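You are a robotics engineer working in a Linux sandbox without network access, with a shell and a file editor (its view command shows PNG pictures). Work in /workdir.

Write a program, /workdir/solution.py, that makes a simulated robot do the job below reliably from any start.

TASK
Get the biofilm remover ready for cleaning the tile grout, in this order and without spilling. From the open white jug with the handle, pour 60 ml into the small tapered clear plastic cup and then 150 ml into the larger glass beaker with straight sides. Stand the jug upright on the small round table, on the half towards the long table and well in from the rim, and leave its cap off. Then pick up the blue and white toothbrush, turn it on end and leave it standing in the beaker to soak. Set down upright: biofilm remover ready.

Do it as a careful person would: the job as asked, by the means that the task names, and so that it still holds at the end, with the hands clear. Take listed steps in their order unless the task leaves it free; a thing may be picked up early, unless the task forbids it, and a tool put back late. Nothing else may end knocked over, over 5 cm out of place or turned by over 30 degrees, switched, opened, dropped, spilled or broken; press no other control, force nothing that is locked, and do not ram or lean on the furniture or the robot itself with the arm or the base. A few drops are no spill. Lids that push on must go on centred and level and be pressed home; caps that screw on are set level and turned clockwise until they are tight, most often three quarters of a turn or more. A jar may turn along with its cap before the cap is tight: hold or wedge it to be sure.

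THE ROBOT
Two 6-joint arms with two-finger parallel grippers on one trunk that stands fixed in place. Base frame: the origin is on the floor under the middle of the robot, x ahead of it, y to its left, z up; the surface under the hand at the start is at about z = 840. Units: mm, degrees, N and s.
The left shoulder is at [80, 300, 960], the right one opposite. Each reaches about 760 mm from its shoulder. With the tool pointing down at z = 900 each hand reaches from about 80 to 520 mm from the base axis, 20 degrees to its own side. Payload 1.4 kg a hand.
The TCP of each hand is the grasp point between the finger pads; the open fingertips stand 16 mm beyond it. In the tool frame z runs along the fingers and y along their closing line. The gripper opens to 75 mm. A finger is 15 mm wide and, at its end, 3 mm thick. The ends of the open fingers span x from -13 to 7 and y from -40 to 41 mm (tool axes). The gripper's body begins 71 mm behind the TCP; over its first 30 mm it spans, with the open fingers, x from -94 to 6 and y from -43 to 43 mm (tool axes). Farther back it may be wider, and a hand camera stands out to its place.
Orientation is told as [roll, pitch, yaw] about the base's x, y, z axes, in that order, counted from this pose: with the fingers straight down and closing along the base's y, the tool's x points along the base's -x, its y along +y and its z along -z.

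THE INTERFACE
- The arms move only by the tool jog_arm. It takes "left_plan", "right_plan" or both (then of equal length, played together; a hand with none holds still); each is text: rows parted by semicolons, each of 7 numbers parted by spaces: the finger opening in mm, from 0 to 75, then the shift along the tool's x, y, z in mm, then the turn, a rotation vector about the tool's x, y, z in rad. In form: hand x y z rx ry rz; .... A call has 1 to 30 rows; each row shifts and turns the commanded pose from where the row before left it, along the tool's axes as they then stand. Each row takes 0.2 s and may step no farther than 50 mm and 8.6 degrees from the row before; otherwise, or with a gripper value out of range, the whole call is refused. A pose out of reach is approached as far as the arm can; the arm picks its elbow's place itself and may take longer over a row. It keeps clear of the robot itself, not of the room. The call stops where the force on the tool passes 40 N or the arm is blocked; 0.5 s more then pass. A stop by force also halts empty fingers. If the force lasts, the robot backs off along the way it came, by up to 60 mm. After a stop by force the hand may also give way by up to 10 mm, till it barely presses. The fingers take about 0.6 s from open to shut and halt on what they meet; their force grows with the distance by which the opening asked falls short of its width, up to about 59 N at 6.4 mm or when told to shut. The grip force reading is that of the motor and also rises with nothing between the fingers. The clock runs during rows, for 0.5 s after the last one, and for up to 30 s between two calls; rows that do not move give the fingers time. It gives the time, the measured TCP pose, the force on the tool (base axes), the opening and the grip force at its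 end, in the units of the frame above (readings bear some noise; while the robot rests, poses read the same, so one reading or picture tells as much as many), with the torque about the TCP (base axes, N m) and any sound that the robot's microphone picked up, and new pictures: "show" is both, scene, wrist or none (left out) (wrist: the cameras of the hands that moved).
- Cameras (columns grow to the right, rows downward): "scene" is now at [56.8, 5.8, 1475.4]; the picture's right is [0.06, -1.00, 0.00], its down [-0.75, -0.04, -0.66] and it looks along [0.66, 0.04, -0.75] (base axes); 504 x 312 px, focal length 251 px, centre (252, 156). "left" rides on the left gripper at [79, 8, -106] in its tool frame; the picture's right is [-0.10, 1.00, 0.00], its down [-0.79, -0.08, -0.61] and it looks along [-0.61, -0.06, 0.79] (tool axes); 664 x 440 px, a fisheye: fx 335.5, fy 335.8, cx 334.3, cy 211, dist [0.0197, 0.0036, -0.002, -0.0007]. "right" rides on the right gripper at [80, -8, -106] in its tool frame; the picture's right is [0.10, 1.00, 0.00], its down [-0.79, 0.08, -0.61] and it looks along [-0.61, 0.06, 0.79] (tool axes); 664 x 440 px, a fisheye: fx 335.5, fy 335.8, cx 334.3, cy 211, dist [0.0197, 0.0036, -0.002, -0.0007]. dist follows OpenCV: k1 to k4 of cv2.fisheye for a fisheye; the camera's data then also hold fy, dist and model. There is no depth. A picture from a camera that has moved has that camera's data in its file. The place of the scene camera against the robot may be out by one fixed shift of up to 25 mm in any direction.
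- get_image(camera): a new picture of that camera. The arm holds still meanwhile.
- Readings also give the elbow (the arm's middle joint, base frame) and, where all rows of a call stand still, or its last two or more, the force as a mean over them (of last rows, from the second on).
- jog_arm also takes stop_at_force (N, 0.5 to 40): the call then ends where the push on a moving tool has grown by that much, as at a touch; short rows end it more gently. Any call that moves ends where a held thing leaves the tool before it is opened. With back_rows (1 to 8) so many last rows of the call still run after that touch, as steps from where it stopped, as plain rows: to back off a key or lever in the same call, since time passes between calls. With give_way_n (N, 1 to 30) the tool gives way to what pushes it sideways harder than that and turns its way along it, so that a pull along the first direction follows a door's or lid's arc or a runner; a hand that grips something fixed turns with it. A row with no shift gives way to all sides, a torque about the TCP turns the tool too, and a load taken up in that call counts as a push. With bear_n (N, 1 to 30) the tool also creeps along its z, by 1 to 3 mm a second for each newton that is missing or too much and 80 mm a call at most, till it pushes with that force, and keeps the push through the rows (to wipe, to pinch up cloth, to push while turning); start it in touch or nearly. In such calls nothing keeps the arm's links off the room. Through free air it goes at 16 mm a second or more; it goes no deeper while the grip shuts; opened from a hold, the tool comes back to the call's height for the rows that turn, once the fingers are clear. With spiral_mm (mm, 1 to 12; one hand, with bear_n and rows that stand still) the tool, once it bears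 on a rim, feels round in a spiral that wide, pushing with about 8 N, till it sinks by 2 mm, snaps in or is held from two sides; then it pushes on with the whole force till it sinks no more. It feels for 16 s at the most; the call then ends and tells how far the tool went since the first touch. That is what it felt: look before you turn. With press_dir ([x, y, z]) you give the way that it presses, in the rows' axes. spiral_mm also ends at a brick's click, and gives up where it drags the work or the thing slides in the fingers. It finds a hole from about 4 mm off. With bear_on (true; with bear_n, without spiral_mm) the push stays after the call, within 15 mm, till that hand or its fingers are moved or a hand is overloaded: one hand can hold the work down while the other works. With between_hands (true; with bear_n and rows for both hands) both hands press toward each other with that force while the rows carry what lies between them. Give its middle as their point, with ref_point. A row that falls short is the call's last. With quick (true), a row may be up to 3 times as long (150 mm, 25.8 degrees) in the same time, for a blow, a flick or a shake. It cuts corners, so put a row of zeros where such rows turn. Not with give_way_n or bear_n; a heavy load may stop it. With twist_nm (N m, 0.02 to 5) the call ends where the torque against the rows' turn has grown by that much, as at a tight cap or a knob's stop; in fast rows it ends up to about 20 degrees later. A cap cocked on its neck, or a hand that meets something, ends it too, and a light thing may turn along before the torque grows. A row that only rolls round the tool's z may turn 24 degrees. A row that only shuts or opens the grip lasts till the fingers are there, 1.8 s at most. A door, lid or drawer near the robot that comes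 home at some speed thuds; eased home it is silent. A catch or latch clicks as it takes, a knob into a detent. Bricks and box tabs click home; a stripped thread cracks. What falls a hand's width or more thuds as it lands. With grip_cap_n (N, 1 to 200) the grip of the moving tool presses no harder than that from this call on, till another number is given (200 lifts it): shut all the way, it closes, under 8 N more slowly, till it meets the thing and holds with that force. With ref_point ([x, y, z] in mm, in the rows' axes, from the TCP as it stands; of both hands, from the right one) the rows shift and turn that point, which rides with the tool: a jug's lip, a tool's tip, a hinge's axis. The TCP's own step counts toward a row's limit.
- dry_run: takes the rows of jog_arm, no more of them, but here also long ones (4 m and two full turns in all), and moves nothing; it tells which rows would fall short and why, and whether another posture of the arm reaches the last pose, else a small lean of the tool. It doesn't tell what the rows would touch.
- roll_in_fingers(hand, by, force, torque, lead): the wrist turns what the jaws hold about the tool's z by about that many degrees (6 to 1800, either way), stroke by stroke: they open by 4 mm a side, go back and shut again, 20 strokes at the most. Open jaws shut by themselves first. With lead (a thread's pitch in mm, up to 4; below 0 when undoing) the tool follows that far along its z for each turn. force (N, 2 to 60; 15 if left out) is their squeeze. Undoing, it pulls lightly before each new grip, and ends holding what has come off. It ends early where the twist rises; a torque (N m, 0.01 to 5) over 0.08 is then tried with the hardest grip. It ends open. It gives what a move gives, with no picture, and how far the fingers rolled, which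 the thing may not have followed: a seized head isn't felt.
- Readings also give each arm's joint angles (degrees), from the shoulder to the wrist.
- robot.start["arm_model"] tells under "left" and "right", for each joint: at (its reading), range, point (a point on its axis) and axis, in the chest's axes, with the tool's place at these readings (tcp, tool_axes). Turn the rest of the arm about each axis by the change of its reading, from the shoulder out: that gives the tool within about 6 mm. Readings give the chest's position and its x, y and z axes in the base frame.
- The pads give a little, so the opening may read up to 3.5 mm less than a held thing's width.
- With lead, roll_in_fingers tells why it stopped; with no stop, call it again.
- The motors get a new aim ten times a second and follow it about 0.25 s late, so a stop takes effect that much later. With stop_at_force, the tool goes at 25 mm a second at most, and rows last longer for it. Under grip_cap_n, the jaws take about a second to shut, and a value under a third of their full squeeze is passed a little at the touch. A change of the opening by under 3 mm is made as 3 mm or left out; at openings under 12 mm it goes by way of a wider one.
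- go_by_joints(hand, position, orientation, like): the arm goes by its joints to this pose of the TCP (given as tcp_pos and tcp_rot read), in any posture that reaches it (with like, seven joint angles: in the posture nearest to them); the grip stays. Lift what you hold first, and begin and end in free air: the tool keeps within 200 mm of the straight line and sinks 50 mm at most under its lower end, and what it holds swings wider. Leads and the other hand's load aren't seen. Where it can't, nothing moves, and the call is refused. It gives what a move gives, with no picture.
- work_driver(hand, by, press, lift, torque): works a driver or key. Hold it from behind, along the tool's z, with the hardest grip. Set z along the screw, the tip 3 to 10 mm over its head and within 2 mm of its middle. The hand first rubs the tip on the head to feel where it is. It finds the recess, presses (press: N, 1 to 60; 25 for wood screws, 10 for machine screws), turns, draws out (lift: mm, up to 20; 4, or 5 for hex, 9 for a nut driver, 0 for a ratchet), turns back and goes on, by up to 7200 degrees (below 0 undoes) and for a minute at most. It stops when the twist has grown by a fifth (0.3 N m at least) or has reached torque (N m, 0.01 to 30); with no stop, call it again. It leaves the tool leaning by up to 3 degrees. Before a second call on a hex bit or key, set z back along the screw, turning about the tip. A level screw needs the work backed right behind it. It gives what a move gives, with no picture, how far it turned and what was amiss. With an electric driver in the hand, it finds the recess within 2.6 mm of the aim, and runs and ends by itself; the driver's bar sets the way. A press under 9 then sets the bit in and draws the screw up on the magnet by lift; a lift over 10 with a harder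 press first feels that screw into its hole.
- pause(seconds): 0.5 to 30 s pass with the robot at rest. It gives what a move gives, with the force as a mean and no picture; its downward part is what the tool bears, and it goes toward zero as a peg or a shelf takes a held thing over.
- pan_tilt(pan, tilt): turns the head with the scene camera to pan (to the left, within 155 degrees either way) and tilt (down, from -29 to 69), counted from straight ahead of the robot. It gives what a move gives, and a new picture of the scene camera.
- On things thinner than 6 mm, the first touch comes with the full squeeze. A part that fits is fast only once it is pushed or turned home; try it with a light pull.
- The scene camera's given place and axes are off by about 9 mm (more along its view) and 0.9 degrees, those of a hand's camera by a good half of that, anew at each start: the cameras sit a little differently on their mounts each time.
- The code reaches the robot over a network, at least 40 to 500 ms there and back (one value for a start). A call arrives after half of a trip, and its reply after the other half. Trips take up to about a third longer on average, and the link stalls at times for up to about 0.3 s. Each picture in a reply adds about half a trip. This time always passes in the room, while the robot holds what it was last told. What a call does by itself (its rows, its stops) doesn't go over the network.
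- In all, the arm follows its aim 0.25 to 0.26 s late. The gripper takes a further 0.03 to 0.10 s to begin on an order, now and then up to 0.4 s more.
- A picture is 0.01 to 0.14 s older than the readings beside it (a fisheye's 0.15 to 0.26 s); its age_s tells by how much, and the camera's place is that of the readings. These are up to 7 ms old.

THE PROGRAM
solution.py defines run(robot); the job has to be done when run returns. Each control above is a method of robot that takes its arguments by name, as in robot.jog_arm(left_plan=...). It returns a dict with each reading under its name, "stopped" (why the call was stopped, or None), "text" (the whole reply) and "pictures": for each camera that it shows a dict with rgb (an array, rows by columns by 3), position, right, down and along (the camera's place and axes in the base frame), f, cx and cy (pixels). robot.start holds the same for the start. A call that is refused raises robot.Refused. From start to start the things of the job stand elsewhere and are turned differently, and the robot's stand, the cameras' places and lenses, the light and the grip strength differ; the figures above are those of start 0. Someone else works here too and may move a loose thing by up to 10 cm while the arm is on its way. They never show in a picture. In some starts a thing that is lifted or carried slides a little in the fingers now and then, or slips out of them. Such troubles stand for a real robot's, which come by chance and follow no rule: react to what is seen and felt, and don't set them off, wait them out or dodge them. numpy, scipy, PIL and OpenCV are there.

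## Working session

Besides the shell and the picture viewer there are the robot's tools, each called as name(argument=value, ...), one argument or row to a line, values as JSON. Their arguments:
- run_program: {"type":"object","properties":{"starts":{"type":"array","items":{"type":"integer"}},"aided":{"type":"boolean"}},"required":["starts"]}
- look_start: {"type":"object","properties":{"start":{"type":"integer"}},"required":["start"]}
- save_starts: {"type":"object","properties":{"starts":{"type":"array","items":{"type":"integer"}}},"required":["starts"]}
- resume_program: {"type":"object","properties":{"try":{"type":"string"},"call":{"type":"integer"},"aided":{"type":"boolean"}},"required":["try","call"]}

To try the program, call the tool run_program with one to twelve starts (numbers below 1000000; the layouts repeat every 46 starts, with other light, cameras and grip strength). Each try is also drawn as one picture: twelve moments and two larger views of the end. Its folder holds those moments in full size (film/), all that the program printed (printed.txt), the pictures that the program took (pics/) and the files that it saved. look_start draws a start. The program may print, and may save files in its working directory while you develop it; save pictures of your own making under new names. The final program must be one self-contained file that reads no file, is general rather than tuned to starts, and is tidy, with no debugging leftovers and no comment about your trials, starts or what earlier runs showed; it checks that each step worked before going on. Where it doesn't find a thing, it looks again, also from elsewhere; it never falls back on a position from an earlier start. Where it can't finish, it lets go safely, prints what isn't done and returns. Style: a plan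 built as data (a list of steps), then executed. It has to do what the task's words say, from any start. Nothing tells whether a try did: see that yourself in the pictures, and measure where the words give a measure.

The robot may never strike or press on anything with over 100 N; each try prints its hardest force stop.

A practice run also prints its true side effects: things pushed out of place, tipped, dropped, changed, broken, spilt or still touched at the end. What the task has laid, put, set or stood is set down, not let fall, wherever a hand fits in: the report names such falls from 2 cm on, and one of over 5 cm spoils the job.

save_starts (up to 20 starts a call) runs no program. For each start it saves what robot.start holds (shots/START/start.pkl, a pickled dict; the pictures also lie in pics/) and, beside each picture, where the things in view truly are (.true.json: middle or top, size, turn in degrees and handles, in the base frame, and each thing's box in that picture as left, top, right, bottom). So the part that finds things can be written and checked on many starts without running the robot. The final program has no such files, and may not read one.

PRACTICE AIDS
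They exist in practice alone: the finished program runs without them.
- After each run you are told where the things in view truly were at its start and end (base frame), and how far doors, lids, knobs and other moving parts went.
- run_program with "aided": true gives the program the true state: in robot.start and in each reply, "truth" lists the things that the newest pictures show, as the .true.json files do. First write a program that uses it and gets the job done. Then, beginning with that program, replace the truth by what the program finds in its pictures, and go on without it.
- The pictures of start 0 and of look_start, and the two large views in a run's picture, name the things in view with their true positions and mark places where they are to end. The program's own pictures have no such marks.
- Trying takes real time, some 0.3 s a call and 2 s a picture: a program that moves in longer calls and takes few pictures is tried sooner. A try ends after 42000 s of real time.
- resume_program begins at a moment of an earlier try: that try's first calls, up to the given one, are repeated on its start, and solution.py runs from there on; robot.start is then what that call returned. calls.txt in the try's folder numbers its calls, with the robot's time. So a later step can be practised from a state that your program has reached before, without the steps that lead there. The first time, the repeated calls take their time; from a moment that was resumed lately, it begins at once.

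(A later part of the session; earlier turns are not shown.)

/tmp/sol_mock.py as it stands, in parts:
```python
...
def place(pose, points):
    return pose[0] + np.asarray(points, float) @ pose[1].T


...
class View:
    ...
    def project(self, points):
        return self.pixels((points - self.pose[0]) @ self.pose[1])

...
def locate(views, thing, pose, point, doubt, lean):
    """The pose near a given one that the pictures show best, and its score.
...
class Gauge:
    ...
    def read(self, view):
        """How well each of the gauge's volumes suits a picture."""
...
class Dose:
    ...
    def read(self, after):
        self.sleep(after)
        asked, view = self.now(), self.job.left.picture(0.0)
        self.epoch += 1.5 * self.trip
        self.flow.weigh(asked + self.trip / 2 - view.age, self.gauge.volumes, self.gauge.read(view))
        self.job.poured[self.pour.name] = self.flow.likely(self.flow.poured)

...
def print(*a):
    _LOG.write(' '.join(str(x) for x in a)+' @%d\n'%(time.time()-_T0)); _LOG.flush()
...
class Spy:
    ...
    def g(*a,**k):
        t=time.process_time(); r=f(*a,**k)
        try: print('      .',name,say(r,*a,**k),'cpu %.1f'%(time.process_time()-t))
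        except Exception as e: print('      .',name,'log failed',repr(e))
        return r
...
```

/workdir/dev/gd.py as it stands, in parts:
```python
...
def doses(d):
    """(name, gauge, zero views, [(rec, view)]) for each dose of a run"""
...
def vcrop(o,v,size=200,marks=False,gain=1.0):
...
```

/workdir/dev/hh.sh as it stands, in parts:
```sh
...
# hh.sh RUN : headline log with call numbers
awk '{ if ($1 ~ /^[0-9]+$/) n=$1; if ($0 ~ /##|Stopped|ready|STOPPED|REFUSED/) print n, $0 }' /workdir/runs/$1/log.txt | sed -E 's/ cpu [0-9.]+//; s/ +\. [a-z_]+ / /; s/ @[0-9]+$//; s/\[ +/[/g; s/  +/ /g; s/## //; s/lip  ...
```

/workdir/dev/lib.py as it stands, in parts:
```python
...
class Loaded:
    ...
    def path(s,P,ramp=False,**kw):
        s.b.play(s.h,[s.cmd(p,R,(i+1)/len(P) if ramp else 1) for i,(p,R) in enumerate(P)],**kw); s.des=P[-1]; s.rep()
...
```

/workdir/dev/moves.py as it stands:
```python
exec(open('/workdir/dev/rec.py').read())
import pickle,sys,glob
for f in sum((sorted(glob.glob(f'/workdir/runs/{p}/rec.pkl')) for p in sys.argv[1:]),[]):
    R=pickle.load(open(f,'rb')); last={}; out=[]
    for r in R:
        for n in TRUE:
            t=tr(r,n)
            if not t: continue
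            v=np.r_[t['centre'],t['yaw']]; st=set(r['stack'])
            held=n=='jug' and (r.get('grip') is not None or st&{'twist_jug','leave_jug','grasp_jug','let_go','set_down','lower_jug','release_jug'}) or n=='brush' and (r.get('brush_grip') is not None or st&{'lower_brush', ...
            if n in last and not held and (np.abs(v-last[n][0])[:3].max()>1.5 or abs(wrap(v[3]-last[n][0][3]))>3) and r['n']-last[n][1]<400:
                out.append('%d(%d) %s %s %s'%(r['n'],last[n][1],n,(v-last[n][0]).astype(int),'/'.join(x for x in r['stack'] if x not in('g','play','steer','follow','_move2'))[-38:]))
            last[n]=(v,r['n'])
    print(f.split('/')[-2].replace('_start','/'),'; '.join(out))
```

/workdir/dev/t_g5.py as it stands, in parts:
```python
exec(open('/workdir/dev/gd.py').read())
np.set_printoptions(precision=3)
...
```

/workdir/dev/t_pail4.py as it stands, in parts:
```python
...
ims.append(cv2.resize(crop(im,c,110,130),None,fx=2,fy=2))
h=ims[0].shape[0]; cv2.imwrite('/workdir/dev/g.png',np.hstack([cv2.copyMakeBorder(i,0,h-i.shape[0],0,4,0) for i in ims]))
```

run_program(
  starts=[92,94,95,99,101,105,110,119,122,125,131,135],
  aided=true,
)

```text
start 92: the program ran to its end; ended at 413 s after 285 calls; force stops 0; side effects: none; picture: runs/032_start92/film.png
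truly, at the start (base frame, mm): biofilm remover jug middle [578.0, -127.0, 938.0], turned -16.0 degrees; dosing cup middle [705.0, -16.0, 874.0], turned 128.0 degrees; lab beaker middle [621.0, 32.0, 887.0], turned 135.0 degrees; round table end top [730.0, -158.0, 840.0], turned 135.0 degrees; toothbrush middle [516.0, -49.0, 848.0], turned -135.0 degrees; jug cap middle [594.0, -297.0, 851.0], turned 135.0 degrees; stirring rod middle [665.0, 396.0, 843.0], turned 143.0 degrees; measuring jug middle [403.0, 615.0, 912.0], turned 155.0 degrees; pail handle middle [756.0, -271.0, 912.0], turned to -0.0 degrees (shut 0.0, open 251.0); meter hood middle [625.0, 639.0, 904.0], turned to -0.0 degrees (shut 0.0, open 105.0); tablet pail middle [823.0, -204.0, 930.0], turned 135.0 degrees
truly, at the end (base frame, mm): biofilm remover jug middle [632.0, -106.0, 938.0], turned -169.0 degrees; dosing cup middle [705.0, -16.0, 874.0], turned 128.0 degrees; lab beaker middle [621.0, 32.0, 887.0], turned 135.0 degrees; round table end top [730.0, -158.0, 840.0], turned 135.0 degrees; toothbrush middle [634.0, 47.0, 931.0], turned -138.0 degrees; measuring jug middle [403.0, 615.0, 912.0], turned 155.0 degrees; stirring rod middle [665.0, 396.0, 843.0], turned 143.0 degrees; meter hood middle [625.0, 639.0, 904.0], turned to -0.0 degrees (shut 0.0, open 105.0); jug cap middle [594.0, -297.0, 851.0], turned 135.0 degrees
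truly, parts that move: pail handle turns from 0 (shut) to 251 (open) degrees: -0 at the start, -0 to 0.9 on the way, -0 at the end; meter hood turns from 0 (shut) to 105 (open) degrees: -0 at the start, -0 to -0 on the way, -0 at the end

start 94: the program ran to its end; ended at 379 s after 227 calls; force stops 0; side effects: none; picture: runs/032_start94/film.png
truly, at the start (base frame, mm): biofilm remover jug middle [595.0, -163.0, 938.0], turned 3.0 degrees; dosing cup middle [783.0, -58.0, 874.0], turned 149.0 degrees; lab beaker middle [656.0, -4.0, 887.0], turned 135.0 degrees; round table end top [766.0, -193.0, 840.0], turned 135.0 degrees; toothbrush middle [552.0, -85.0, 848.0], turned -135.0 degrees; jug cap middle [629.0, -332.0, 851.0], turned 135.0 degrees; measuring jug middle [438.0, 580.0, 912.0], turned 155.0 degrees; stirring rod middle [700.0, 361.0, 843.0], turned 143.0 degrees; pail handle middle [792.0, -307.0, 912.0], turned to -0.0 degrees (shut 0.0, open 251.0); meter hood middle [660.0, 603.0, 904.0], turned to -0.0 degrees (shut 0.0, open 105.0)
truly, at the end (base frame, mm): biofilm remover jug middle [670.0, -136.0, 938.0], turned -158.0 degrees; dosing cup middle [783.0, -58.0, 874.0], turned 149.0 degrees; lab beaker middle [656.0, -4.0, 887.0], turned 135.0 degrees; round table end top [766.0, -193.0, 840.0], turned 135.0 degrees; toothbrush middle [671.0, 10.0, 931.0], turned -142.0 degrees; measuring jug middle [438.0, 580.0, 912.0], turned 155.0 degrees; meter hood middle [660.0, 603.0, 904.0], turned to -0.0 degrees (shut 0.0, open 105.0); stirring rod middle [700.0, 361.0, 843.0], turned 143.0 degrees
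truly, parts that move: pail handle turns from 0 (shut) to 251 (open) degrees: -0 at the start, -0 to 10.4 on the way, -0 at the end; meter hood turns from 0 (shut) to 105 (open) degrees: -0 at the start, -0 to -0 on the way, -0 at the end

start 95: the program ran to its end; ended at 672 s after 376 calls; force stops 0; side effects: none; picture: runs/032_start95/film.png
truly, at the start (base frame, mm): biofilm remover jug middle [660.0, -152.0, 938.0], turned -8.0 degrees; dosing cup middle [744.0, -40.0, 874.0], turned 132.0 degrees; lab beaker middle [692.0, 32.0, 887.0], turned 135.0 degrees; round table end top [801.0, -158.0, 840.0], turned 135.0 degrees; toothbrush middle [587.0, -49.0, 848.0], turned -135.0 degrees; jug cap middle [665.0, -297.0, 851.0], turned 135.0 degrees; measuring jug middle [474.0, 615.0, 912.0], turned 155.0 degrees; stirring rod middle [735.0, 396.0, 843.0], turned 143.0 degrees; pail handle middle [827.0, -271.0, 912.0], turned to -0.0 degrees (shut 0.0, open 251.0)
truly, at the end (base frame, mm): biofilm remover jug middle [704.0, -136.0, 938.0], turned 164.0 degrees; dosing cup middle [744.0, -40.0, 874.0], turned 131.0 degrees; lab beaker middle [692.0, 32.0, 887.0], turned 135.0 degrees; round table end top [801.0, -158.0, 840.0], turned 135.0 degrees; toothbrush middle [707.0, 45.0, 931.0], turned -148.0 degrees; measuring jug middle [474.0, 615.0, 912.0], turned 155.0 degrees; stirring rod middle [735.0, 396.0, 843.0], turned 143.0 degrees
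truly, parts that move: pail handle turns from 0 (shut) to 251 (open) degrees: -0 at the start, -0 to 6.4 on the way, -0 at the end

start 99: the program ran to its end; ended at 575 s after 304 calls; force stops 0; side effects: none; picture: runs/032_start99/film.png
truly, at the start (base frame, mm): biofilm remover jug middle [600.0, -136.0, 938.0], turned 110.0 degrees; dosing cup middle [684.0, -63.0, 874.0], turned 166.0 degrees; lab beaker middle [621.0, 32.0, 887.0], turned 135.0 degrees; round table end top [730.0, -158.0, 840.0], turned 135.0 degrees; toothbrush middle [498.0, -87.0, 848.0], turned -137.0 degrees; jug cap middle [594.0, -297.0, 851.0], turned 135.0 degrees; stirring rod middle [665.0, 396.0, 843.0], turned 143.0 degrees; measuring jug middle [403.0, 615.0, 912.0], turned 155.0 degrees; pail handle middle [756.0, -271.0, 912.0], turned to -0.0 degrees (shut 0.0, open 251.0); meter hood middle [625.0, 639.0, 904.0], turned to -0.0 degrees (shut 0.0, open 105.0); tablet pail middle [823.0, -204.0, 930.0], turned 135.0 degrees
truly, at the end (base frame, mm): biofilm remover jug middle [627.0, -137.0, 938.0], turned 148.0 degrees; dosing cup middle [684.0, -63.0, 874.0], turned 165.0 degrees; lab beaker middle [621.0, 32.0, 887.0], turned 135.0 degrees; round table end top [730.0, -158.0, 840.0], turned 135.0 degrees; toothbrush middle [637.0, 44.0, 931.0], turned -148.0 degrees; measuring jug middle [403.0, 615.0, 912.0], turned 155.0 degrees; stirring rod middle [665.0, 396.0, 843.0], turned 143.0 degrees; meter hood middle [625.0, 639.0, 904.0], turned to -0.0 degrees (shut 0.0, open 105.0)
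truly, parts that move: pail handle turns from 0 (shut) to 251 (open) degrees: -0 at the start, -0 to -0 on the way, -0 at the end; meter hood turns from 0 (shut) to 105 (open) degrees: -0 at the start, -0 to -0 on the way, -0 at the end

start 101: the program ran to its end; ended at 334 s after 230 calls; force stops 0; side effects: none; picture: runs/032_start101/film.png
truly, at the start (base frame, mm): biofilm remover jug middle [636.0, -55.0, 938.0], turned -35.0 degrees; dosing cup middle [783.0, 26.0, 874.0], turned 167.0 degrees; lab beaker middle [656.0, 67.0, 887.0], turned 135.0 degrees; round table end top [766.0, -122.0, 840.0], turned 135.0 degrees; toothbrush middle [552.0, -14.0, 848.0], turned -135.0 degrees; jug cap middle [629.0, -262.0, 851.0], turned 135.0 degrees; stirring rod middle [700.0, 431.0, 843.0], turned 143.0 degrees; measuring jug middle [438.0, 651.0, 912.0], turned 155.0 degrees; pail handle middle [792.0, -236.0, 912.0], turned to -0.0 degrees (shut 0.0, open 251.0)
truly, at the end (base frame, mm): biofilm remover jug middle [667.0, -68.0, 938.0], turned -158.0 degrees; dosing cup middle [783.0, 26.0, 874.0], turned 166.0 degrees; lab beaker middle [658.0, 69.0, 887.0], turned 134.0 degrees; round table end top [766.0, -122.0, 840.0], turned 135.0 degrees; toothbrush middle [676.0, 76.0, 931.0], turned -159.0 degrees
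truly, parts that move: pail handle turns from 0 (shut) to 251 (open) degrees: -0 at the start, -0 to 7.2 on the way, -0 at the end

start 105: the program ran to its end; ended at 762 s after 388 calls; force stops 0; side effects: none; picture: runs/032_start105/film.png
truly, at the start (base frame, mm): biofilm remover jug middle [639.0, -146.0, 938.0], turned 45.0 degrees; dosing cup middle [759.0, -46.0, 874.0], turned -96.0 degrees; lab beaker middle [656.0, -4.0, 887.0], turned 135.0 degrees; toothbrush middle [557.0, -110.0, 848.0], turned 35.0 degrees; jug cap middle [629.0, -332.0, 851.0], turned 135.0 degrees; measuring jug middle [438.0, 580.0, 912.0], turned 155.0 degrees; stirring rod middle [700.0, 361.0, 843.0], turned 143.0 degrees; pail handle middle [792.0, -307.0, 912.0], turned to -0.0 degrees (shut 0.0, open 251.0); meter hood middle [660.0, 603.0, 904.0], turned to -0.0 degrees (shut 0.0, open 105.0)
truly, at the end (base frame, mm): biofilm remover jug middle [671.0, -140.0, 938.0], turned -170.0 degrees; dosing cup middle [759.0, -46.0, 874.0], turned -96.0 degrees; lab beaker middle [655.0, 0.0, 887.0], turned 135.0 degrees; round table end top [766.0, -193.0, 840.0], turned 135.0 degrees; toothbrush middle [671.0, 11.0, 931.0], turned -153.0 degrees; measuring jug middle [438.0, 580.0, 912.0], turned 155.0 degrees
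truly, parts that move: pail handle turns from 0 (shut) to 251 (open) degrees: -0 at the start, -0 to -0 on the way, -0 at the end; meter hood turns from 0 (shut) to 105 (open) degrees: -0 at the start, -0 to -0 on the way, -0 at the end

start 110: the program ran to its end; ended at 441 s after 229 calls; force stops 1, the hardest at 40 N; side effects: dosing cup was pushed out of place; picture: runs/032_start110/film.png
truly, at the start (base frame, mm): biofilm remover jug middle [553.0, -182.0, 938.0], turned -137.0 degrees; dosing cup middle [711.0, -93.0, 874.0], turned -44.0 degrees; lab beaker middle [621.0, 32.0, 887.0], turned 135.0 degrees; round table end top [730.0, -158.0, 840.0], turned 135.0 degrees; toothbrush middle [516.0, -49.0, 848.0], turned -135.0 degrees; jug cap middle [594.0, -297.0, 851.0], turned 135.0 degrees; stirring rod middle [665.0, 396.0, 843.0], turned 143.0 degrees; measuring jug middle [403.0, 615.0, 912.0], turned 155.0 degrees; pail handle middle [756.0, -271.0, 912.0], turned to -0.0 degrees (shut 0.0, open 251.0); meter hood middle [625.0, 639.0, 904.0], turned to -0.0 degrees (shut 0.0, open 105.0); tablet pail middle [823.0, -204.0, 930.0], turned 135.0 degrees
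truly, at the end (base frame, mm): biofilm remover jug middle [734.0, -32.0, 938.0], turned -157.0 degrees; dosing cup middle [767.0, -94.0, 874.0], turned -71.0 degrees; lab beaker middle [621.0, 32.0, 887.0], turned 135.0 degrees; round table end top [730.0, -158.0, 840.0], turned 135.0 degrees; toothbrush middle [516.0, -49.0, 848.0], turned -135.0 degrees; measuring jug middle [403.0, 615.0, 912.0], turned 155.0 degrees; stirring rod middle [665.0, 396.0, 843.0], turned 143.0 degrees; meter hood middle [625.0, 639.0, 904.0], turned to -0.0 degrees (shut 0.0, open 105.0); jug cap middle [594.0, -297.0, 851.0], turned 135.0 degrees
truly, parts that move: pail handle turns from 0 (shut) to 251 (open) degrees: -0 at the start, -0 to -0 on the way, -0 at the end; meter hood turns from 0 (shut) to 105 (open) degrees: -0 at the start, -0 to -0 on the way, -0 at the end

start 119: the program ran to its end; ended at 335 s after 250 calls; force stops 0; side effects: none; picture: runs/032_start119/film.png
truly, at the start (base frame, mm): biofilm remover jug middle [590.0, -94.0, 938.0], turned 65.0 degrees; dosing cup middle [735.0, 25.0, 874.0], turned 79.0 degrees; lab beaker middle [621.0, 102.0, 887.0], turned 135.0 degrees; round table end top [730.0, -87.0, 840.0], turned 135.0 degrees; toothbrush middle [507.0, -12.0, 848.0], turned 29.0 degrees; jug cap middle [594.0, -226.0, 851.0], turned 135.0 degrees; stirring rod middle [665.0, 467.0, 843.0], turned 143.0 degrees; pail handle middle [756.0, -201.0, 912.0], turned to -0.0 degrees (shut 0.0, open 251.0); measuring jug middle [403.0, 686.0, 912.0], turned 155.0 degrees
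truly, at the end (base frame, mm): biofilm remover jug middle [618.0, -33.0, 938.0], turned -145.0 degrees; dosing cup middle [735.0, 25.0, 874.0], turned 79.0 degrees; lab beaker middle [621.0, 102.0, 887.0], turned 135.0 degrees; round table end top [730.0, -87.0, 840.0], turned 135.0 degrees; toothbrush middle [635.0, 116.0, 931.0], turned -149.0 degrees; stirring rod middle [665.0, 467.0, 843.0], turned 143.0 degrees
truly, parts that move: pail handle turns from 0 (shut) to 251 (open) degrees: -0 at the start, -0 to -0 on the way, -0 at the end

start 122: the program ran to its end; ended at 390 s after 267 calls; force stops 0; side effects: none; picture: runs/032_start122/film.png
truly, at the start (base frame, mm): biofilm remover jug middle [607.0, -112.0, 938.0], turned 149.0 degrees; dosing cup middle [757.0, 14.0, 874.0], turned -40.0 degrees; lab beaker middle [621.0, 32.0, 887.0], turned 135.0 degrees; round table end top [730.0, -158.0, 840.0], turned 135.0 degrees; toothbrush middle [516.0, -49.0, 848.0], turned -135.0 degrees; jug cap middle [594.0, -297.0, 851.0], turned 135.0 degrees; stirring rod middle [665.0, 396.0, 843.0], turned 143.0 degrees; measuring jug middle [403.0, 615.0, 912.0], turned 155.0 degrees; pail handle middle [756.0, -271.0, 912.0], turned to -0.0 degrees (shut 0.0, open 251.0); meter hood middle [625.0, 639.0, 904.0], turned to -0.0 degrees (shut 0.0, open 105.0); tablet pail middle [823.0, -204.0, 930.0], turned 135.0 degrees
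truly, at the end (base frame, mm): biofilm remover jug middle [648.0, -87.0, 938.0], turned -159.0 degrees; dosing cup middle [757.0, 14.0, 874.0], turned -40.0 degrees; lab beaker middle [621.0, 32.0, 887.0], turned 135.0 degrees; round table end top [730.0, -158.0, 840.0], turned 135.0 degrees; toothbrush middle [635.0, 47.0, 931.0], turned -139.0 degrees; stirring rod middle [665.0, 396.0, 843.0], turned 143.0 degrees; jug cap middle [594.0, -297.0, 851.0], turned 135.0 degrees
truly, parts that move: pail handle turns from 0 (shut) to 251 (open) degrees: -0 at the start, -0 to 23.8 on the way, -0 at the end; meter hood turns from 0 (shut) to 105 (open) degrees: -0 at the start, -0 to -0 on the way, -0 at the end

start 125: the program ran to its end; ended at 404 s after 220 calls; force stops 0; side effects: spilled 8 ml or g; something was spilt; picture: runs/032_start125/film.png
truly, at the start (base frame, mm): biofilm remover jug middle [619.0, -135.0, 938.0], turned -88.0 degrees; dosing cup middle [758.0, -24.0, 874.0], turned -51.0 degrees; lab beaker middle [621.0, 32.0, 887.0], turned 135.0 degrees; round table end top [730.0, -158.0, 840.0], turned 135.0 degrees; toothbrush middle [516.0, -49.0, 848.0], turned -135.0 degrees; jug cap middle [594.0, -297.0, 851.0], turned 135.0 degrees; stirring rod middle [665.0, 396.0, 843.0], turned 143.0 degrees; measuring jug middle [403.0, 615.0, 912.0], turned 155.0 degrees; pail handle middle [756.0, -271.0, 912.0], turned to -0.0 degrees (shut 0.0, open 251.0); meter hood middle [625.0, 639.0, 904.0], turned to -0.0 degrees (shut 0.0, open 105.0); tablet pail middle [823.0, -204.0, 930.0], turned 135.0 degrees
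truly, at the end (base frame, mm): biofilm remover jug middle [645.0, -101.0, 938.0], turned -163.0 degrees; dosing cup middle [758.0, -24.0, 874.0], turned -51.0 degrees; lab beaker middle [621.0, 32.0, 887.0], turned 135.0 degrees; round table end top [730.0, -158.0, 840.0], turned 135.0 degrees; toothbrush middle [634.0, 48.0, 931.0], turned -132.0 degrees; stirring rod middle [665.0, 396.0, 843.0], turned 143.0 degrees; meter hood middle [625.0, 639.0, 904.0], turned to -0.0 degrees (shut 0.0, open 105.0); jug cap middle [594.0, -297.0, 851.0], turned 135.0 degrees
truly, parts that move: pail handle turns from 0 (shut) to 251 (open) degrees: -0 at the start, -0 to 7.6 on the way, -0 at the end; meter hood turns from 0 (shut) to 105 (open) degrees: -0 at the start, -0 to -0 on the way, -0 at the end

start 131: the program ran to its end; ended at 475 s after 266 calls; force stops 0; side effects: none; picture: runs/032_start131/film.png
truly, at the start (base frame, mm): biofilm remover jug middle [590.0, -158.0, 938.0], turned -12.0 degrees; dosing cup middle [756.0, -28.0, 874.0], turned -44.0 degrees; lab beaker middle [621.0, 32.0, 887.0], turned 135.0 degrees; round table end top [730.0, -158.0, 840.0], turned 135.0 degrees; toothbrush middle [516.0, -49.0, 848.0], turned -135.0 degrees; jug cap middle [594.0, -297.0, 851.0], turned 135.0 degrees; stirring rod middle [665.0, 396.0, 843.0], turned 143.0 degrees; measuring jug middle [403.0, 615.0, 912.0], turned 155.0 degrees; pail handle middle [756.0, -271.0, 912.0], turned to -0.0 degrees (shut 0.0, open 251.0); meter hood middle [625.0, 639.0, 904.0], turned to -0.0 degrees (shut 0.0, open 105.0); tablet pail middle [823.0, -204.0, 930.0], turned 135.0 degrees
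truly, at the end (base frame, mm): biofilm remover jug middle [646.0, -114.0, 938.0], turned -161.0 degrees; dosing cup middle [756.0, -28.0, 874.0], turned -44.0 degrees; lab beaker middle [621.0, 32.0, 887.0], turned 135.0 degrees; round table end top [730.0, -158.0, 840.0], turned 135.0 degrees; toothbrush middle [634.0, 48.0, 931.0], turned -124.0 degrees; measuring jug middle [403.0, 615.0, 912.0], turned 155.0 degrees; stirring rod middle [665.0, 396.0, 843.0], turned 143.0 degrees; jug cap middle [594.0, -297.0, 851.0], turned 135.0 degrees; meter hood middle [625.0, 639.0, 904.0], turned to -0.0 degrees (shut 0.0, open 105.0)
truly, parts that move: pail handle turns from 0 (shut) to 251 (open) degrees: -0 at the start, -0 to -0 on the way, -0 at the end; meter hood turns from 0 (shut) to 105 (open) degrees: -0 at the start, -0 to -0 on the way, -0 at the end

start 135: the program ran to its end; ended at 385 s after 226 calls; force stops 0; side effects: none; picture: runs/032_start135/film.png
truly, at the start (base frame, mm): biofilm remover jug middle [617.0, -192.0, 938.0], turned -128.0 degrees; dosing cup middle [704.0, -84.0, 874.0], turned -137.0 degrees; lab beaker middle [656.0, -4.0, 887.0], turned 135.0 degrees; toothbrush middle [524.0, -152.0, 848.0], turned -148.0 degrees; jug cap middle [629.0, -332.0, 851.0], turned 135.0 degrees; measuring jug middle [438.0, 580.0, 912.0], turned 155.0 degrees; stirring rod middle [700.0, 361.0, 843.0], turned 143.0 degrees; pail handle middle [792.0, -307.0, 912.0], turned to -0.0 degrees (shut 0.0, open 251.0); meter hood middle [660.0, 603.0, 904.0], turned to -0.0 degrees (shut 0.0, open 105.0); funnel middle [276.0, 700.0, 902.0], turned 135.0 degrees; turbidity meter middle [693.0, 636.0, 858.0],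 turned 135.0 degrees
truly, at the end (base frame, mm): biofilm remover jug middle [673.0, -170.0, 938.0], turned 172.0 degrees; dosing cup middle [704.0, -84.0, 874.0], turned -137.0 degrees; lab beaker middle [656.0, -4.0, 887.0], turned 135.0 degrees; round table end top [766.0, -193.0, 840.0], turned 135.0 degrees; toothbrush middle [669.0, 12.0, 931.0], turned -126.0 degrees; measuring jug middle [438.0, 580.0, 912.0], turned 155.0 degrees
truly, parts that move: pail handle turns from 0 (shut) to 251 (open) degrees: -0 at the start, -0 to 3 on the way, -0 at the end; meter hood turns from 0 (shut) to 105 (open) degrees: -0 at the start, -0 to -0 on the way, -0 at the end
```

```bash
cd /workdir; for d in runs/032_start*; do echo "== $d: $(grep -c . $d/log.txt) $(grep -E 'TROUBLE|DROPPED|MISSED|GONE|EXC|STOPPED|Stopped|Biofilm' $d/log.txt | sed -E 's/ @[0-9]+//; s/^ +//; s/.*STOPPED/STOPPED/' | cut -c1-90 | tr '\n' ';')"; done; python3 dev/moves.py '032*' | cut -c1-700
```

```text
== runs/032_start101: 548 Biofilm remover ready: about 62 ml in the cup, 145 ml in the beaker.;
== runs/032_start105: 905 STOPPED stopped in row 9 (right hand): the held thing left the tool; the commanded pose is;## DROPPED;## DROPPED;## DROPPED;## TROUBLE the toothbrush has no clear way;Biofilm remover ready: about 60 ml in the cup, 149 ml in the beaker.;
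== runs/032_start110: 564 ## DROPPED;## TROUBLE the jug met something on its way;STOPPED stopped in row 1 (right hand): the force on the tool passed its limit at 40 N (the;. misses cup ## MISSED cpu 0.0;. misses cup ## MISSED cpu 0.0;. misses cup ## MISSED cpu 0.0;## TROUBLE the cup was not found again;## DROPPED;## DROPPED;. misses cup ## MISSED cpu 0.0;## TROUBLE the left arm does not get where it should;Stopped: the left arm does not get where it should. Not done: pour 60 ml into the cup; pou;
== runs/032_start119: 598 Biofilm remover ready: about 61 ml in the cup, 148 ml in the beaker.;
== runs/032_start122: 657 ## DROPPED;Biofilm remover ready: about 57 ml in the cup, 152 ml in the beaker.;
== runs/032_start125: 523 Biofilm remover ready: about 61 ml in the cup, 153 ml in the beaker.;
== runs/032_start131: 637 STOPPED stopped (right hand): the held thing left the tool; the commanded pose is now the ;## DROPPED;Biofilm remover ready: about 62 ml in the cup, 156 ml in the beaker.;
== runs/032_start135: 594 ## TROUBLE the toothbrush does not stand in the beaker;## TROUBLE the toothbrush is out of reach;## TROUBLE the toothbrush is out of reach;Stopped: the toothbrush is out of reach. Not done: stand the toothbrush in the beaker; tak;
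== runs/032_start92: 695 ## DROPPED;STOPPED stopped in row 4 (right hand): the held thing left the tool; the commanded pose is;## DROPPED;Biofilm remover ready: about 61 ml in the cup, 150 ml in the beaker.;
== runs/032_start94: 549 Biofilm remover ready: about 62 ml in the cup, 152 ml in the beaker.;
== runs/032_start95: 869 ## TROUBLE there is no way to pour into the cup;## TROUBLE there is no place to stand the jug;## TROUBLE there is no way to pour into the cup;## TROUBLE there is no place to stand the jug;STOPPED stopped in row 11 (right hand): the held thing left the tool; the commanded pose i;## DROPPED;STOPPED stopped in row 4 (right hand): the held thing left the tool; the commanded pose is;## DROPPED;STOPPED stopped in row 4 (right hand): the held thing left the tool; the commanded pose is;## DROPPED;Biofilm remover ready: about 58 ml in the cup, 141 ml in the beaker.;
== runs/032_start99: 746 ## DROPPED;STOPPED stopped in row 4 (right hand): the held thing left the tool; the commanded pose is;## DROPPED;STOPPED stopped in row 4 (right hand): the held thing left the tool; the commanded pose is;## DROPPED;Biofilm remover ready: about 62 ml in the cup, 151 ml in the beaker.;
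032/101 88(87) beaker [ 2  3 -2 -1] move/<genexpr>/turn_joints/jump
032/105 266(265) beaker [-1  4  0  0] move/<genexpr>/turn_joints/jump
032/110 146(145) cup [17 -8  0  2] move/<genexpr>/turn_joints/jump; 171(170) cup [11 -6  0  6] move/<genexpr>/turn_joints/jump; 213(212) cup [13  4  0 -9] move/<genexpr>/turn_joints/jump; 214(213) cup [ 4  3  0 -2] move/<genexpr>/turn_joints/jump; 216(215) cup [ 11   7   0 -26] move/<genexpr>/turn_joints/jump
032/119 198(197) brush [30 -4  0  0] take_brush/grasp_brush/travel
032/122 
032/125 
032/131 
032/135 
032/92 
032/94 
032/95 
032/99 237(236) brush [ 49 -30   0  -7] take_brush/grasp_brush/travel
```

```bash
cd /workdir; cat dev/gd.py | head -60
```

```text
exec(open('/workdir/dev/rec.py').read())
def doses(d):
    """(name, gauge, zero views, [(rec, view)]) for each dose of a run"""
    R=REC(d); out=[]; zs=[]
    for r in R:
        if 'pic' not in r: continue
        if r['stack'][-2]=='__init__':
            if len(zs)==3: zs=[]
            zs.append(RV(d,r['n'],R)[0])
            if len(zs)==3: out.append(dict(run=d,zero=zs,reads=[],places=r['places']))
        elif 'dose' in r: out[-1]['reads'].append((r,RV(d,r['n'],R)[0])); out[-1]['name']=r['dose']['name']
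    for o in out:
        if 'name' in o:
            o['pose']=o['places'][o['name']]; o['vessel']=THINGS[o['name']]
    return [o for o in out if 'name' in o]
def vcrop(o,v,size=200,marks=False,gain=1.0):
    ves=o['vessel']; c=v.project(place(o['pose'],[0,0,ves.height*.55])); h=int(np.linalg.norm(v.project(place(o['pose'],[0,0,ves.height]))-v.project(o['pose'][0]))*.85)
    im=np.clip(v.rgb[:,:,::-1]*gain,0,255).astype(np.uint8); sc=size/(2*h)
    M=np.array([[-sc,0,size*.4+sc*c[0]],[0,-sc,size/2+sc*c[1]]]); im=cv2.warpAffine(im,M,(int(size*.8),size),flags=cv2.INTER_CUBIC)
    if marks:
        for ml in ((30,60,90) if o['name']=='cup' else (50,100,150,200)):
            z=np.interp(ml,ves.volume(np.arange(90.)),np.arange(90.))
            for p in v.project(place(o['pose'],ring(ves.inner(z),z,count=24))): cv2.circle(im,tuple((M@np.r_[p,1]).round().astype(int)),1,(0,255,255) if ml in(60,150) else (255,255,0),-1)
    return im
def old_doses(d):
    R=REC(d); out=[]
    for name in ('cup','beaker'):
        L=[r for r in R if 'pic' in r and r['pic'].endswith('left.png') and r.get('tag') and r['tag'][0]==name and r['tag'][1] not in(42,'after')]
        if len(L)<4: continue
        v0,r=RV(d,L[0]['n'],R); pose,sc=locate(v0,THINGS[name],r['places'][name],np.array([0,0,40.]),10,1.5)
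        if sc>.25: out.append(dict(run=d,name=name,zero=[v0],pose=pose,vessel=THINGS[name],reads=[(r,RV(d,r['n'],R)[0]) for r in L[1:]]))
    return out
def all_doses():
    p='/tmp/doses.pkl'
    runs=[os.path.basename(x) for x in sorted(glob.glob('/workdir/runs/0*')) if os.path.basename(x)[:3]=='024' or os.path.basename(x)[:3]>='026']
    for d in runs:
        for o in (old_doses(d) if d<'025' else doses(d)): yield o
```

```bash
cd /workdir; cat > dev/t_amounts.py <<'E'
exec(open('/workdir/dev/gd.py').read())
import sys
rows={'cup':[],'beaker':[]}
for d in sorted(glob.glob(f'/workdir/runs/{sys.argv[1]}_start*')):
    d=os.path.basename(d)
    for o in doses(d):
        r,v=o['reads'][-1]; ves=o['vessel']
        pose,sc=locate([o['zero'][0]],ves,o['pose'],np.array([0,0,40.]),5,1.0); o['pose']=pose
        im=vcrop(o,v,330,True); cv2.putText(im,'%s %.0f'%(d.split('start')[1],r['dose']['poured']),(3,16),0,.55,(255,255,255),2); rows[o['name']].append(im)
for n,L in rows.items():
    while len(L)%6: L.append(L[0]*0)
    cv2.imwrite(f'/workdir/dev/g_{n}.png',np.vstack([np.hstack(L[k:k+6]) for k in range(0,len(L),6)]))
E
python3 dev/t_amounts.py 032
```

```text
(no output)
```

View /workdir/dev/g_cup.png

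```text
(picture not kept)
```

View /workdir/dev/g_beaker.png

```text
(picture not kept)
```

```bash
cd /workdir; for s in 125 105 119 122 101 94 92 131 135 95 99; do echo "== $s"; grep -E "## (PLAN|TIP)" runs/032_start$s/log.txt | sed -E 's/ +\. (prepare|tip) ## //; s/ cpu.*//; s/lip ahead.aside.z//; s/trip [0-9.]+ //; s/grip.*//; s/  +/ /g; s/\[ /[/' | tr '\n' ';' | sed 's/;PLAN/\nPLAN/'; echo; done
```

```text
== 125
PLAN cup side 70 heading -5 lip z 114 onset 69.1 ;TIP 63.3 got 63.4 true 64.3 [5.6 6.6 125.4];TIP 67.4 got 68.8 true 69.0 [4.4 5.4 112.4];TIP 70.2 got 70.3 true 70.9 [7.7 7.8 110.4];TIP 71.4 got 71.4 true 72.3 [7.8 8. 113.7];TIP 61.4 got 61.2 true 62.0 [11.1 9.2 130.7]
PLAN beaker side 90 heading 19 lip z 121 onset 78.4 ;TIP 71.9 got 72.1 true 71.4 [10.3 2.3 119.8];TIP 76.1 got 76.2 true 75.1 [8.6 1.4 116.3];TIP 80.2 got 80.4 true 80.1 [8. 1.5 114.1];TIP 83.3 got 83.7 true 83.1 [7.1 2.8 117.4];TIP 73.7 got 74.4 true 74.1 [6.4 2. 142.3];
== 105
PLAN cup side 60 heading 17 lip z 108 onset 65.3 ;TIP 60.3 got 60.4 true 61.3 [8.9 8.2 132. ];TIP 64.4 got 64.6 true 65.4 [8.5 9.4 119. ];TIP 66.2 got 66.0 true 67.1 [10.1 7.7 117.8];TIP 67.9 got 67.9 true 69.1 [8. 8.4 112.2];TIP 57.9 got 57.3 true 58.2 [17.9 9. 140.5];TIP 61.3 got 61.2 true 62.1 [8. 7.8 136.5];TIP 65.2 got 65.6 true 66.2 [5.7 7. 117.8];TIP 67.8 got 67.7 true 68.3 [9.4 8.6 115. ];TIP 57.7 got 57.8 true 58.2 [15.7 9.5 134. ]
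PLAN beaker side 90 heading 21 lip z 121 onset 78.4 ;TIP 72.2 got 72.3 true 70.3 [5. 1.8 116.1];TIP 76.3 got 76.4 true 74.9 [6. 1.7 113.9];TIP 80.4 got 80.2 true 78.0 [4.8 1.2 126.2];TIP 82.9 got 83.1 true 81.1 [3.8 1.2 124.3];TIP 84.3 got 84.7 true 83.1 [3.6 1.3 121.7];TIP 74.7 got 75.4 true 73.9 [2.3 1.1 135. ];
== 119
PLAN cup side 75 heading -1 lip z 115 onset 71.0 ;TIP 65.1 got 65.2 true 64.0 [1.1 -3.7 119.4];TIP 69.2 got 69.5 true 68.3 [0.8 -3.1 117.1];TIP 73.2 got 73.1 true 72.1 [0.3 -3.5 120.1];TIP 74.1 got 74.0 true 73.1 [0.5 -3. 120. ];TIP 75.1 got 75.3 true 74.2 [-1. -4.7 121.7];TIP 65.3 got 65.7 true 65.1 [3.3 0.9 114.8];TIP 69.7 got 68.7 true 67.2 [-0.5 -3.8 135.3];TIP 72.7 got 72.9 true 72.3 [-3. -3.8 113. ];TIP 75.2 got 75.5 true 74.4 [-0.7 -2.3 120.3];TIP 65.5 got 66.4 true 65.2 [2.6 -0.4 109.7]
PLAN beaker side 90 heading 21 lip z 121 onset 78.4 ;TIP 69.8 got 70.0 true 69.0 [-3.4 2.6 109.9];TIP 74.0 got 74.1 true 73.1 [-4. 1.4 113. ];TIP 78.1 got 78.4 true 77.1 [-4.8 1.3 119.7];TIP 82.4 got 82.6 true 81.2 [-4.9 1. 123. ];TIP 84.0 got 83.9 true 83.0 [-2.9 1.4 119.8];TIP 84.9 got 85.3 true 84.0 [-4. 1.6 124.9];TIP 75.3 got 75.4 true 74.3 [-3.1 1.3 141.7];
== 122
PLAN cup side 75 heading -3 lip z 132 onset 71.0 ;TIP 65.9 got 65.2 true 65.0 [2.7 8.9 140.1];TIP 69.2 got 68.9 true 69.2 [1.9 10.2 130.9];TIP 72.9 got 73.2 true 73.2 [0.4 9.9 129.6];TIP 74.7 got 74.9 true 75.1 [-0.6 8. 130.8];TIP 64.9 got 65.9 true 66.2 [1.5 10.5 123.6]
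PLAN beaker side 90 heading 21 lip z 121 onset 78.4 ;PLAN beaker side 90 heading 22 lip z 121 onset 78.4 ;TIP 71.2 got 71.3 true 71.2 [-1.8 0.6 120.5];TIP 75.3 got 75.5 true 75.1 [-0.9 0.6 116. ];TIP 79.5 got 79.6 true 80.0 [-1.5 1.4 114.4];TIP 81.8 got 81.9 true 82.1 [-1.7 1.2 119. ];TIP 82.9 got 83.5 true 83.1 [-2.5 -0.9 123.2];TIP 73.5 got 74.1 true 74.2 [0.3 -0.8 144.4];
== 101
PLAN cup side 75 heading 0 lip z 113 onset 71.0 ;TIP 67.0 got 66.2 true 65.5 [1.9 11.7 124.3];TIP 70.2 got 71.8 true 70.1 [0.3 11.3 103.2];TIP 73.4 got 73.2 true 72.3 [-1.5 12.5 102.3];TIP 74.4 got 76.0 true 75.1 [-5.2 14.5 98.4];TIP 66.0 got 67.6 true 66.1 [-0.7 11.9 103.7];TIP 71.6 got 74.2 true 73.2 [-4. 15.3 94.1];TIP 64.2 got 65.9 true 65.1 [3.4 14.2 104.4]
PLAN beaker side 90 heading 20 lip z 121 onset 78.4 ;TIP 71.5 got 71.3 true 70.0 [2.9 2. 120.2];TIP 75.3 got 75.5 true 74.2 [0.2 1.3 119.1];TIP 79.5 got 79.8 true 78.2 [-2.3 2. 113. ];TIP 82.6 got 82.8 true 81.2 [-0.5 1.4 116. ];TIP 84.1 got 84.4 true 83.1 [0.3 1.1 121.8];TIP 85.6 got 86.0 true 84.1 [0.2 0.9 128.9];TIP 76.0 got 76.1 true 75.2 [1.2 1.3 150.4];
== 94
PLAN cup side 70 heading 0 lip z 119 onset 69.1 ;TIP 62.9 got 63.3 true 63.8 [1.1 -0.7 120.3];TIP 67.3 got 67.4 true 68.1 [0.8 0.5 114.7];TIP 71.2 got 73.3 true 73.3 [-2.1 2.5 92.9];TIP 63.3 got 63.6 true 64.2 [4. 0.8 118.9];TIP 67.6 got 68.1 true 68.1 [-1.8 1.7 119.7];TIP 70.8 got 72.1 true 72.2 [-0. 1.8 105.9];TIP 62.1 got 62.0 true 63.2 [5.4 0.9 122.8]
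PLAN beaker side 90 heading 20 lip z 121 onset 78.4 ;TIP 70.1 got 69.5 true 71.1 [-1.4 -0.7 122.2];TIP 73.5 got 73.5 true 75.1 [-2.5 -0.4 118.4];TIP 77.5 got 77.6 true 79.0 [-5.3 -0. 118.2];TIP 80.5 got 80.5 true 82.0 [-6.4 0.3 116.4];TIP 81.5 got 82.3 true 84.0 [-6.6 0.3 117. ];TIP 72.3 got 73.1 true 75.1 [-4.8 -0.6 121.4];TIP 77.1 got 77.0 true 79.0 [-6.3 0.2 118.6];TIP 80.8 got 80.7 true 82.0 [-6.7 -0.6 121.1];TIP 70.7 got 70.9 true 73.1 [-4.2 -1.1 118.6];
== 92
PLAN cup side 60 heading 21 lip z 108 onset 65.3 ;TIP 60.3 got 60.0 true 59.9 [7.9 1. 133.5];TIP 64.0 got 64.3 true 64.2 [3.2 -1.7 117.8];TIP 67.8 got 67.8 true 67.0 [3.6 0.2 107.5];TIP 68.8 got 69.3 true 69.3 [3.9 -0.8 106.6];TIP 59.3 got 59.7 true 60.1 [6.2 -1.2 125.7];TIP 63.7 got 62.6 true 62.3 [2.6 -4.9 134.9];TIP 66.6 got 67.1 true 67.1 [4.4 1. 110.7];TIP 69.1 got 69.0 true 69.0 [4.9 -0.6 117. ];TIP 59.0 got 59.2 true 59.0 [6.9 1.9 128.9]
PLAN beaker side 90 heading 7 lip z 121 onset 78.4 ;TIP 73.0 got 73.1 true 72.1 [6.3 3.4 117.5];TIP 77.1 got 77.1 true 76.1 [7.8 2.5 125.6];TIP 81.1 got 81.6 true 81.0 [5.4 1.7 122.7];TIP 82.9 got 82.6 true 82.1 [6.9 2.9 126.2];TIP 83.8 got 84.0 true 83.0 [5.3 1.6 127.9];TIP 74.0 got 74.3 true 73.3 [8.5 4.2 129.7];
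== 131
PLAN cup side 70 heading -3 lip z 112 onset 69.1 
PLAN cup side 65 heading 3 lip z 105 onset 67.2 ;TIP 65.2 got 66.8 true 69.0 [-18.6 8.5 82. ];TIP 67.8 got 72.0 true 70.3 [-19. 7.1 79.3];TIP 62.0 got 66.7 true 66.2 [-24.6 7. 90.6];PLAN beaker side 85 heading 31 lip z 121 onset 76.7 ;TIP 69.5 got 69.6 true 69.1 [13.9 0.8 133.9];TIP 73.6 got 73.5 true 72.4 [8.5 -0.4 126.5];TIP 77.5 got 77.6 true 77.1 [11.6 1. 111.6];TIP 80.0 got 80.2 true 79.2 [10. -0.3 116.3];TIP 82.1 got 82.2 true 81.1 [9.2 0.7 114. ];TIP 72.2 got 73.4 true 72.3 [11.3 -1.2 132.3];
== 135
PLAN cup side 90 heading 4 lip z 94 onset 76.3 ;TIP 70.4 got 70.0 true 71.1 [3. 5.6 99.3];TIP 74.0 got 74.4 true 76.1 [2. 6.3 84.5];TIP 75.9 got 75.4 true 76.9 [2.2 6.9 84.2];TIP 77.0 got 77.2 true 78.2 [1. 7.2 84.5];TIP 67.2 got 68.0 true 69.2 [2.4 4.5 106.2]
PLAN beaker side 85 heading -12 lip z 121 onset 76.7 ;TIP 67.4 got 67.2 true 68.3 [6.6 3.1 144. ];TIP 71.2 got 70.9 true 72.2 [4.6 2.8 118.1];TIP 74.9 got 75.2 true 76.1 [3.4 3.2 117.3];TIP 78.1 got 78.6 true 79.3 [3.8 1.1 119.9];TIP 80.0 got 80.3 true 81.1 [3.7 2.4 121. ];TIP 70.3 got 71.3 true 72.2 [5. 5.3 121.5];
== 95
PLAN cup side 90 heading 4 lip z 94 onset 76.3 ;TIP 70.0 got 70.3 true 69.1 [5. 2.7 99.2];TIP 74.3 got 74.4 true 73.3 [4.9 2.4 94.5];TIP 78.4 got 79.0 true 78.0 [7.4 4.2 79.3];TIP 80.7 got 80.3 true 79.1 [5.2 3.8 79.7];TIP 81.4 got 81.7 true 80.1 [4.6 2.3 84.2];TIP 71.7 got 71.8 true 71.1 [4.4 1.7 112.2]
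PLAN beaker side 85 heading -13 lip z 121 onset 76.7 ;TIP 70.7 got 70.0 true 69.2 [3.9 1.3 118.8];TIP 74.0 got 74.9 true 74.3 [3.1 0.8 116.9];TIP 78.9 got 78.9 true 78.2 [4.2 -0.5 120.7];TIP 80.9 got 81.2 true 81.1 [4.3 0.3 114.4];TIP 82.3 got 82.4 true 82.1 [2.6 -2.1 120.6];TIP 83.4 got 83.4 true 83.1 [3.8 -2.4 119.3];TIP 73.4 got 73.1 true 73.0 [4.5 0.6 120.6];
== 99
PLAN cup side 90 heading -2 lip z 94 onset 76.3 ;TIP 70.8 got 70.2 true 71.0 [9.6 6.3 98.7];TIP 74.2 got 74.4 true 75.0 [6.7 5. 90.9];TIP 76.2 got 76.6 true 77.3 [5.7 4.5 90.3];TIP 78.5 got 78.4 true 79.3 [6.8 4.8 89.9];TIP 68.4 got 68.4 true 69.3 [8.3 5.4 107.1]
PLAN beaker side 85 heading -4 lip z 121 onset 76.7 ;TIP 67.8 got 67.9 true 68.1 [6.8 3.8 144.6];TIP 71.9 got 72.3 true 72.2 [6.9 4.2 116.5];TIP 76.3 got 76.8 true 77.2 [7.7 4.1 118.4];TIP 79.3 got 79.3 true 79.1 [9.2 3.1 123.9];TIP 80.6 got 80.7 true 81.2 [8.1 3.2 120.8];TIP 70.7 got 72.0 true 72.1 [9.4 7.8 119.6];
```

```bash
cd /workdir; cat > dev/t_seq.py <<'E'
exec(open('/workdir/dev/gd.py').read())
import sys
def wide(o,v,size=250,gain=1.3):
    c=v.project(place(o['pose'],[0,0,55])); h=int(np.linalg.norm(v.project(place(o['pose'],[0,0,100]))-v.project(o['pose'][0]))*.95)
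    im=np.clip(v.rgb[:,:,::-1]*gain,0,255).astype(np.uint8); sc=size/(2*h)
    M=np.array([[-sc,0,size*.4+sc*c[0]],[0,-sc,size/2+sc*c[1]]]); return cv2.warpAffine(im,M,(int(size*.8),size),flags=cv2.INTER_CUBIC)
d,name=sys.argv[1:3]; o=[o for o in doses(d) if o['name']==name][0]; L=[]
reads=o['reads'][int(sys.argv[3]) if len(sys.argv)>3 else 0:][:12]
for r,v in reads:
    im=wide(o,v,400); cv2.putText(im,'%.1f %.0f t%.1f'%(r['dose']['tilts'][-1][1],r['dose']['poured'],r['dose']['when']%100),(3,16),0,.55,(255,255,255),2); L.append(im)
while len(L)%6: L.append(L[0]*0)
cv2.imwrite('/workdir/dev/g.png',np.vstack([np.hstack(L[k:k+6]) for k in range(0,len(L),6)]))
print(len(o['reads']))
E
python3 dev/t_seq.py 032_start125 cup 3
```

```text
21
```

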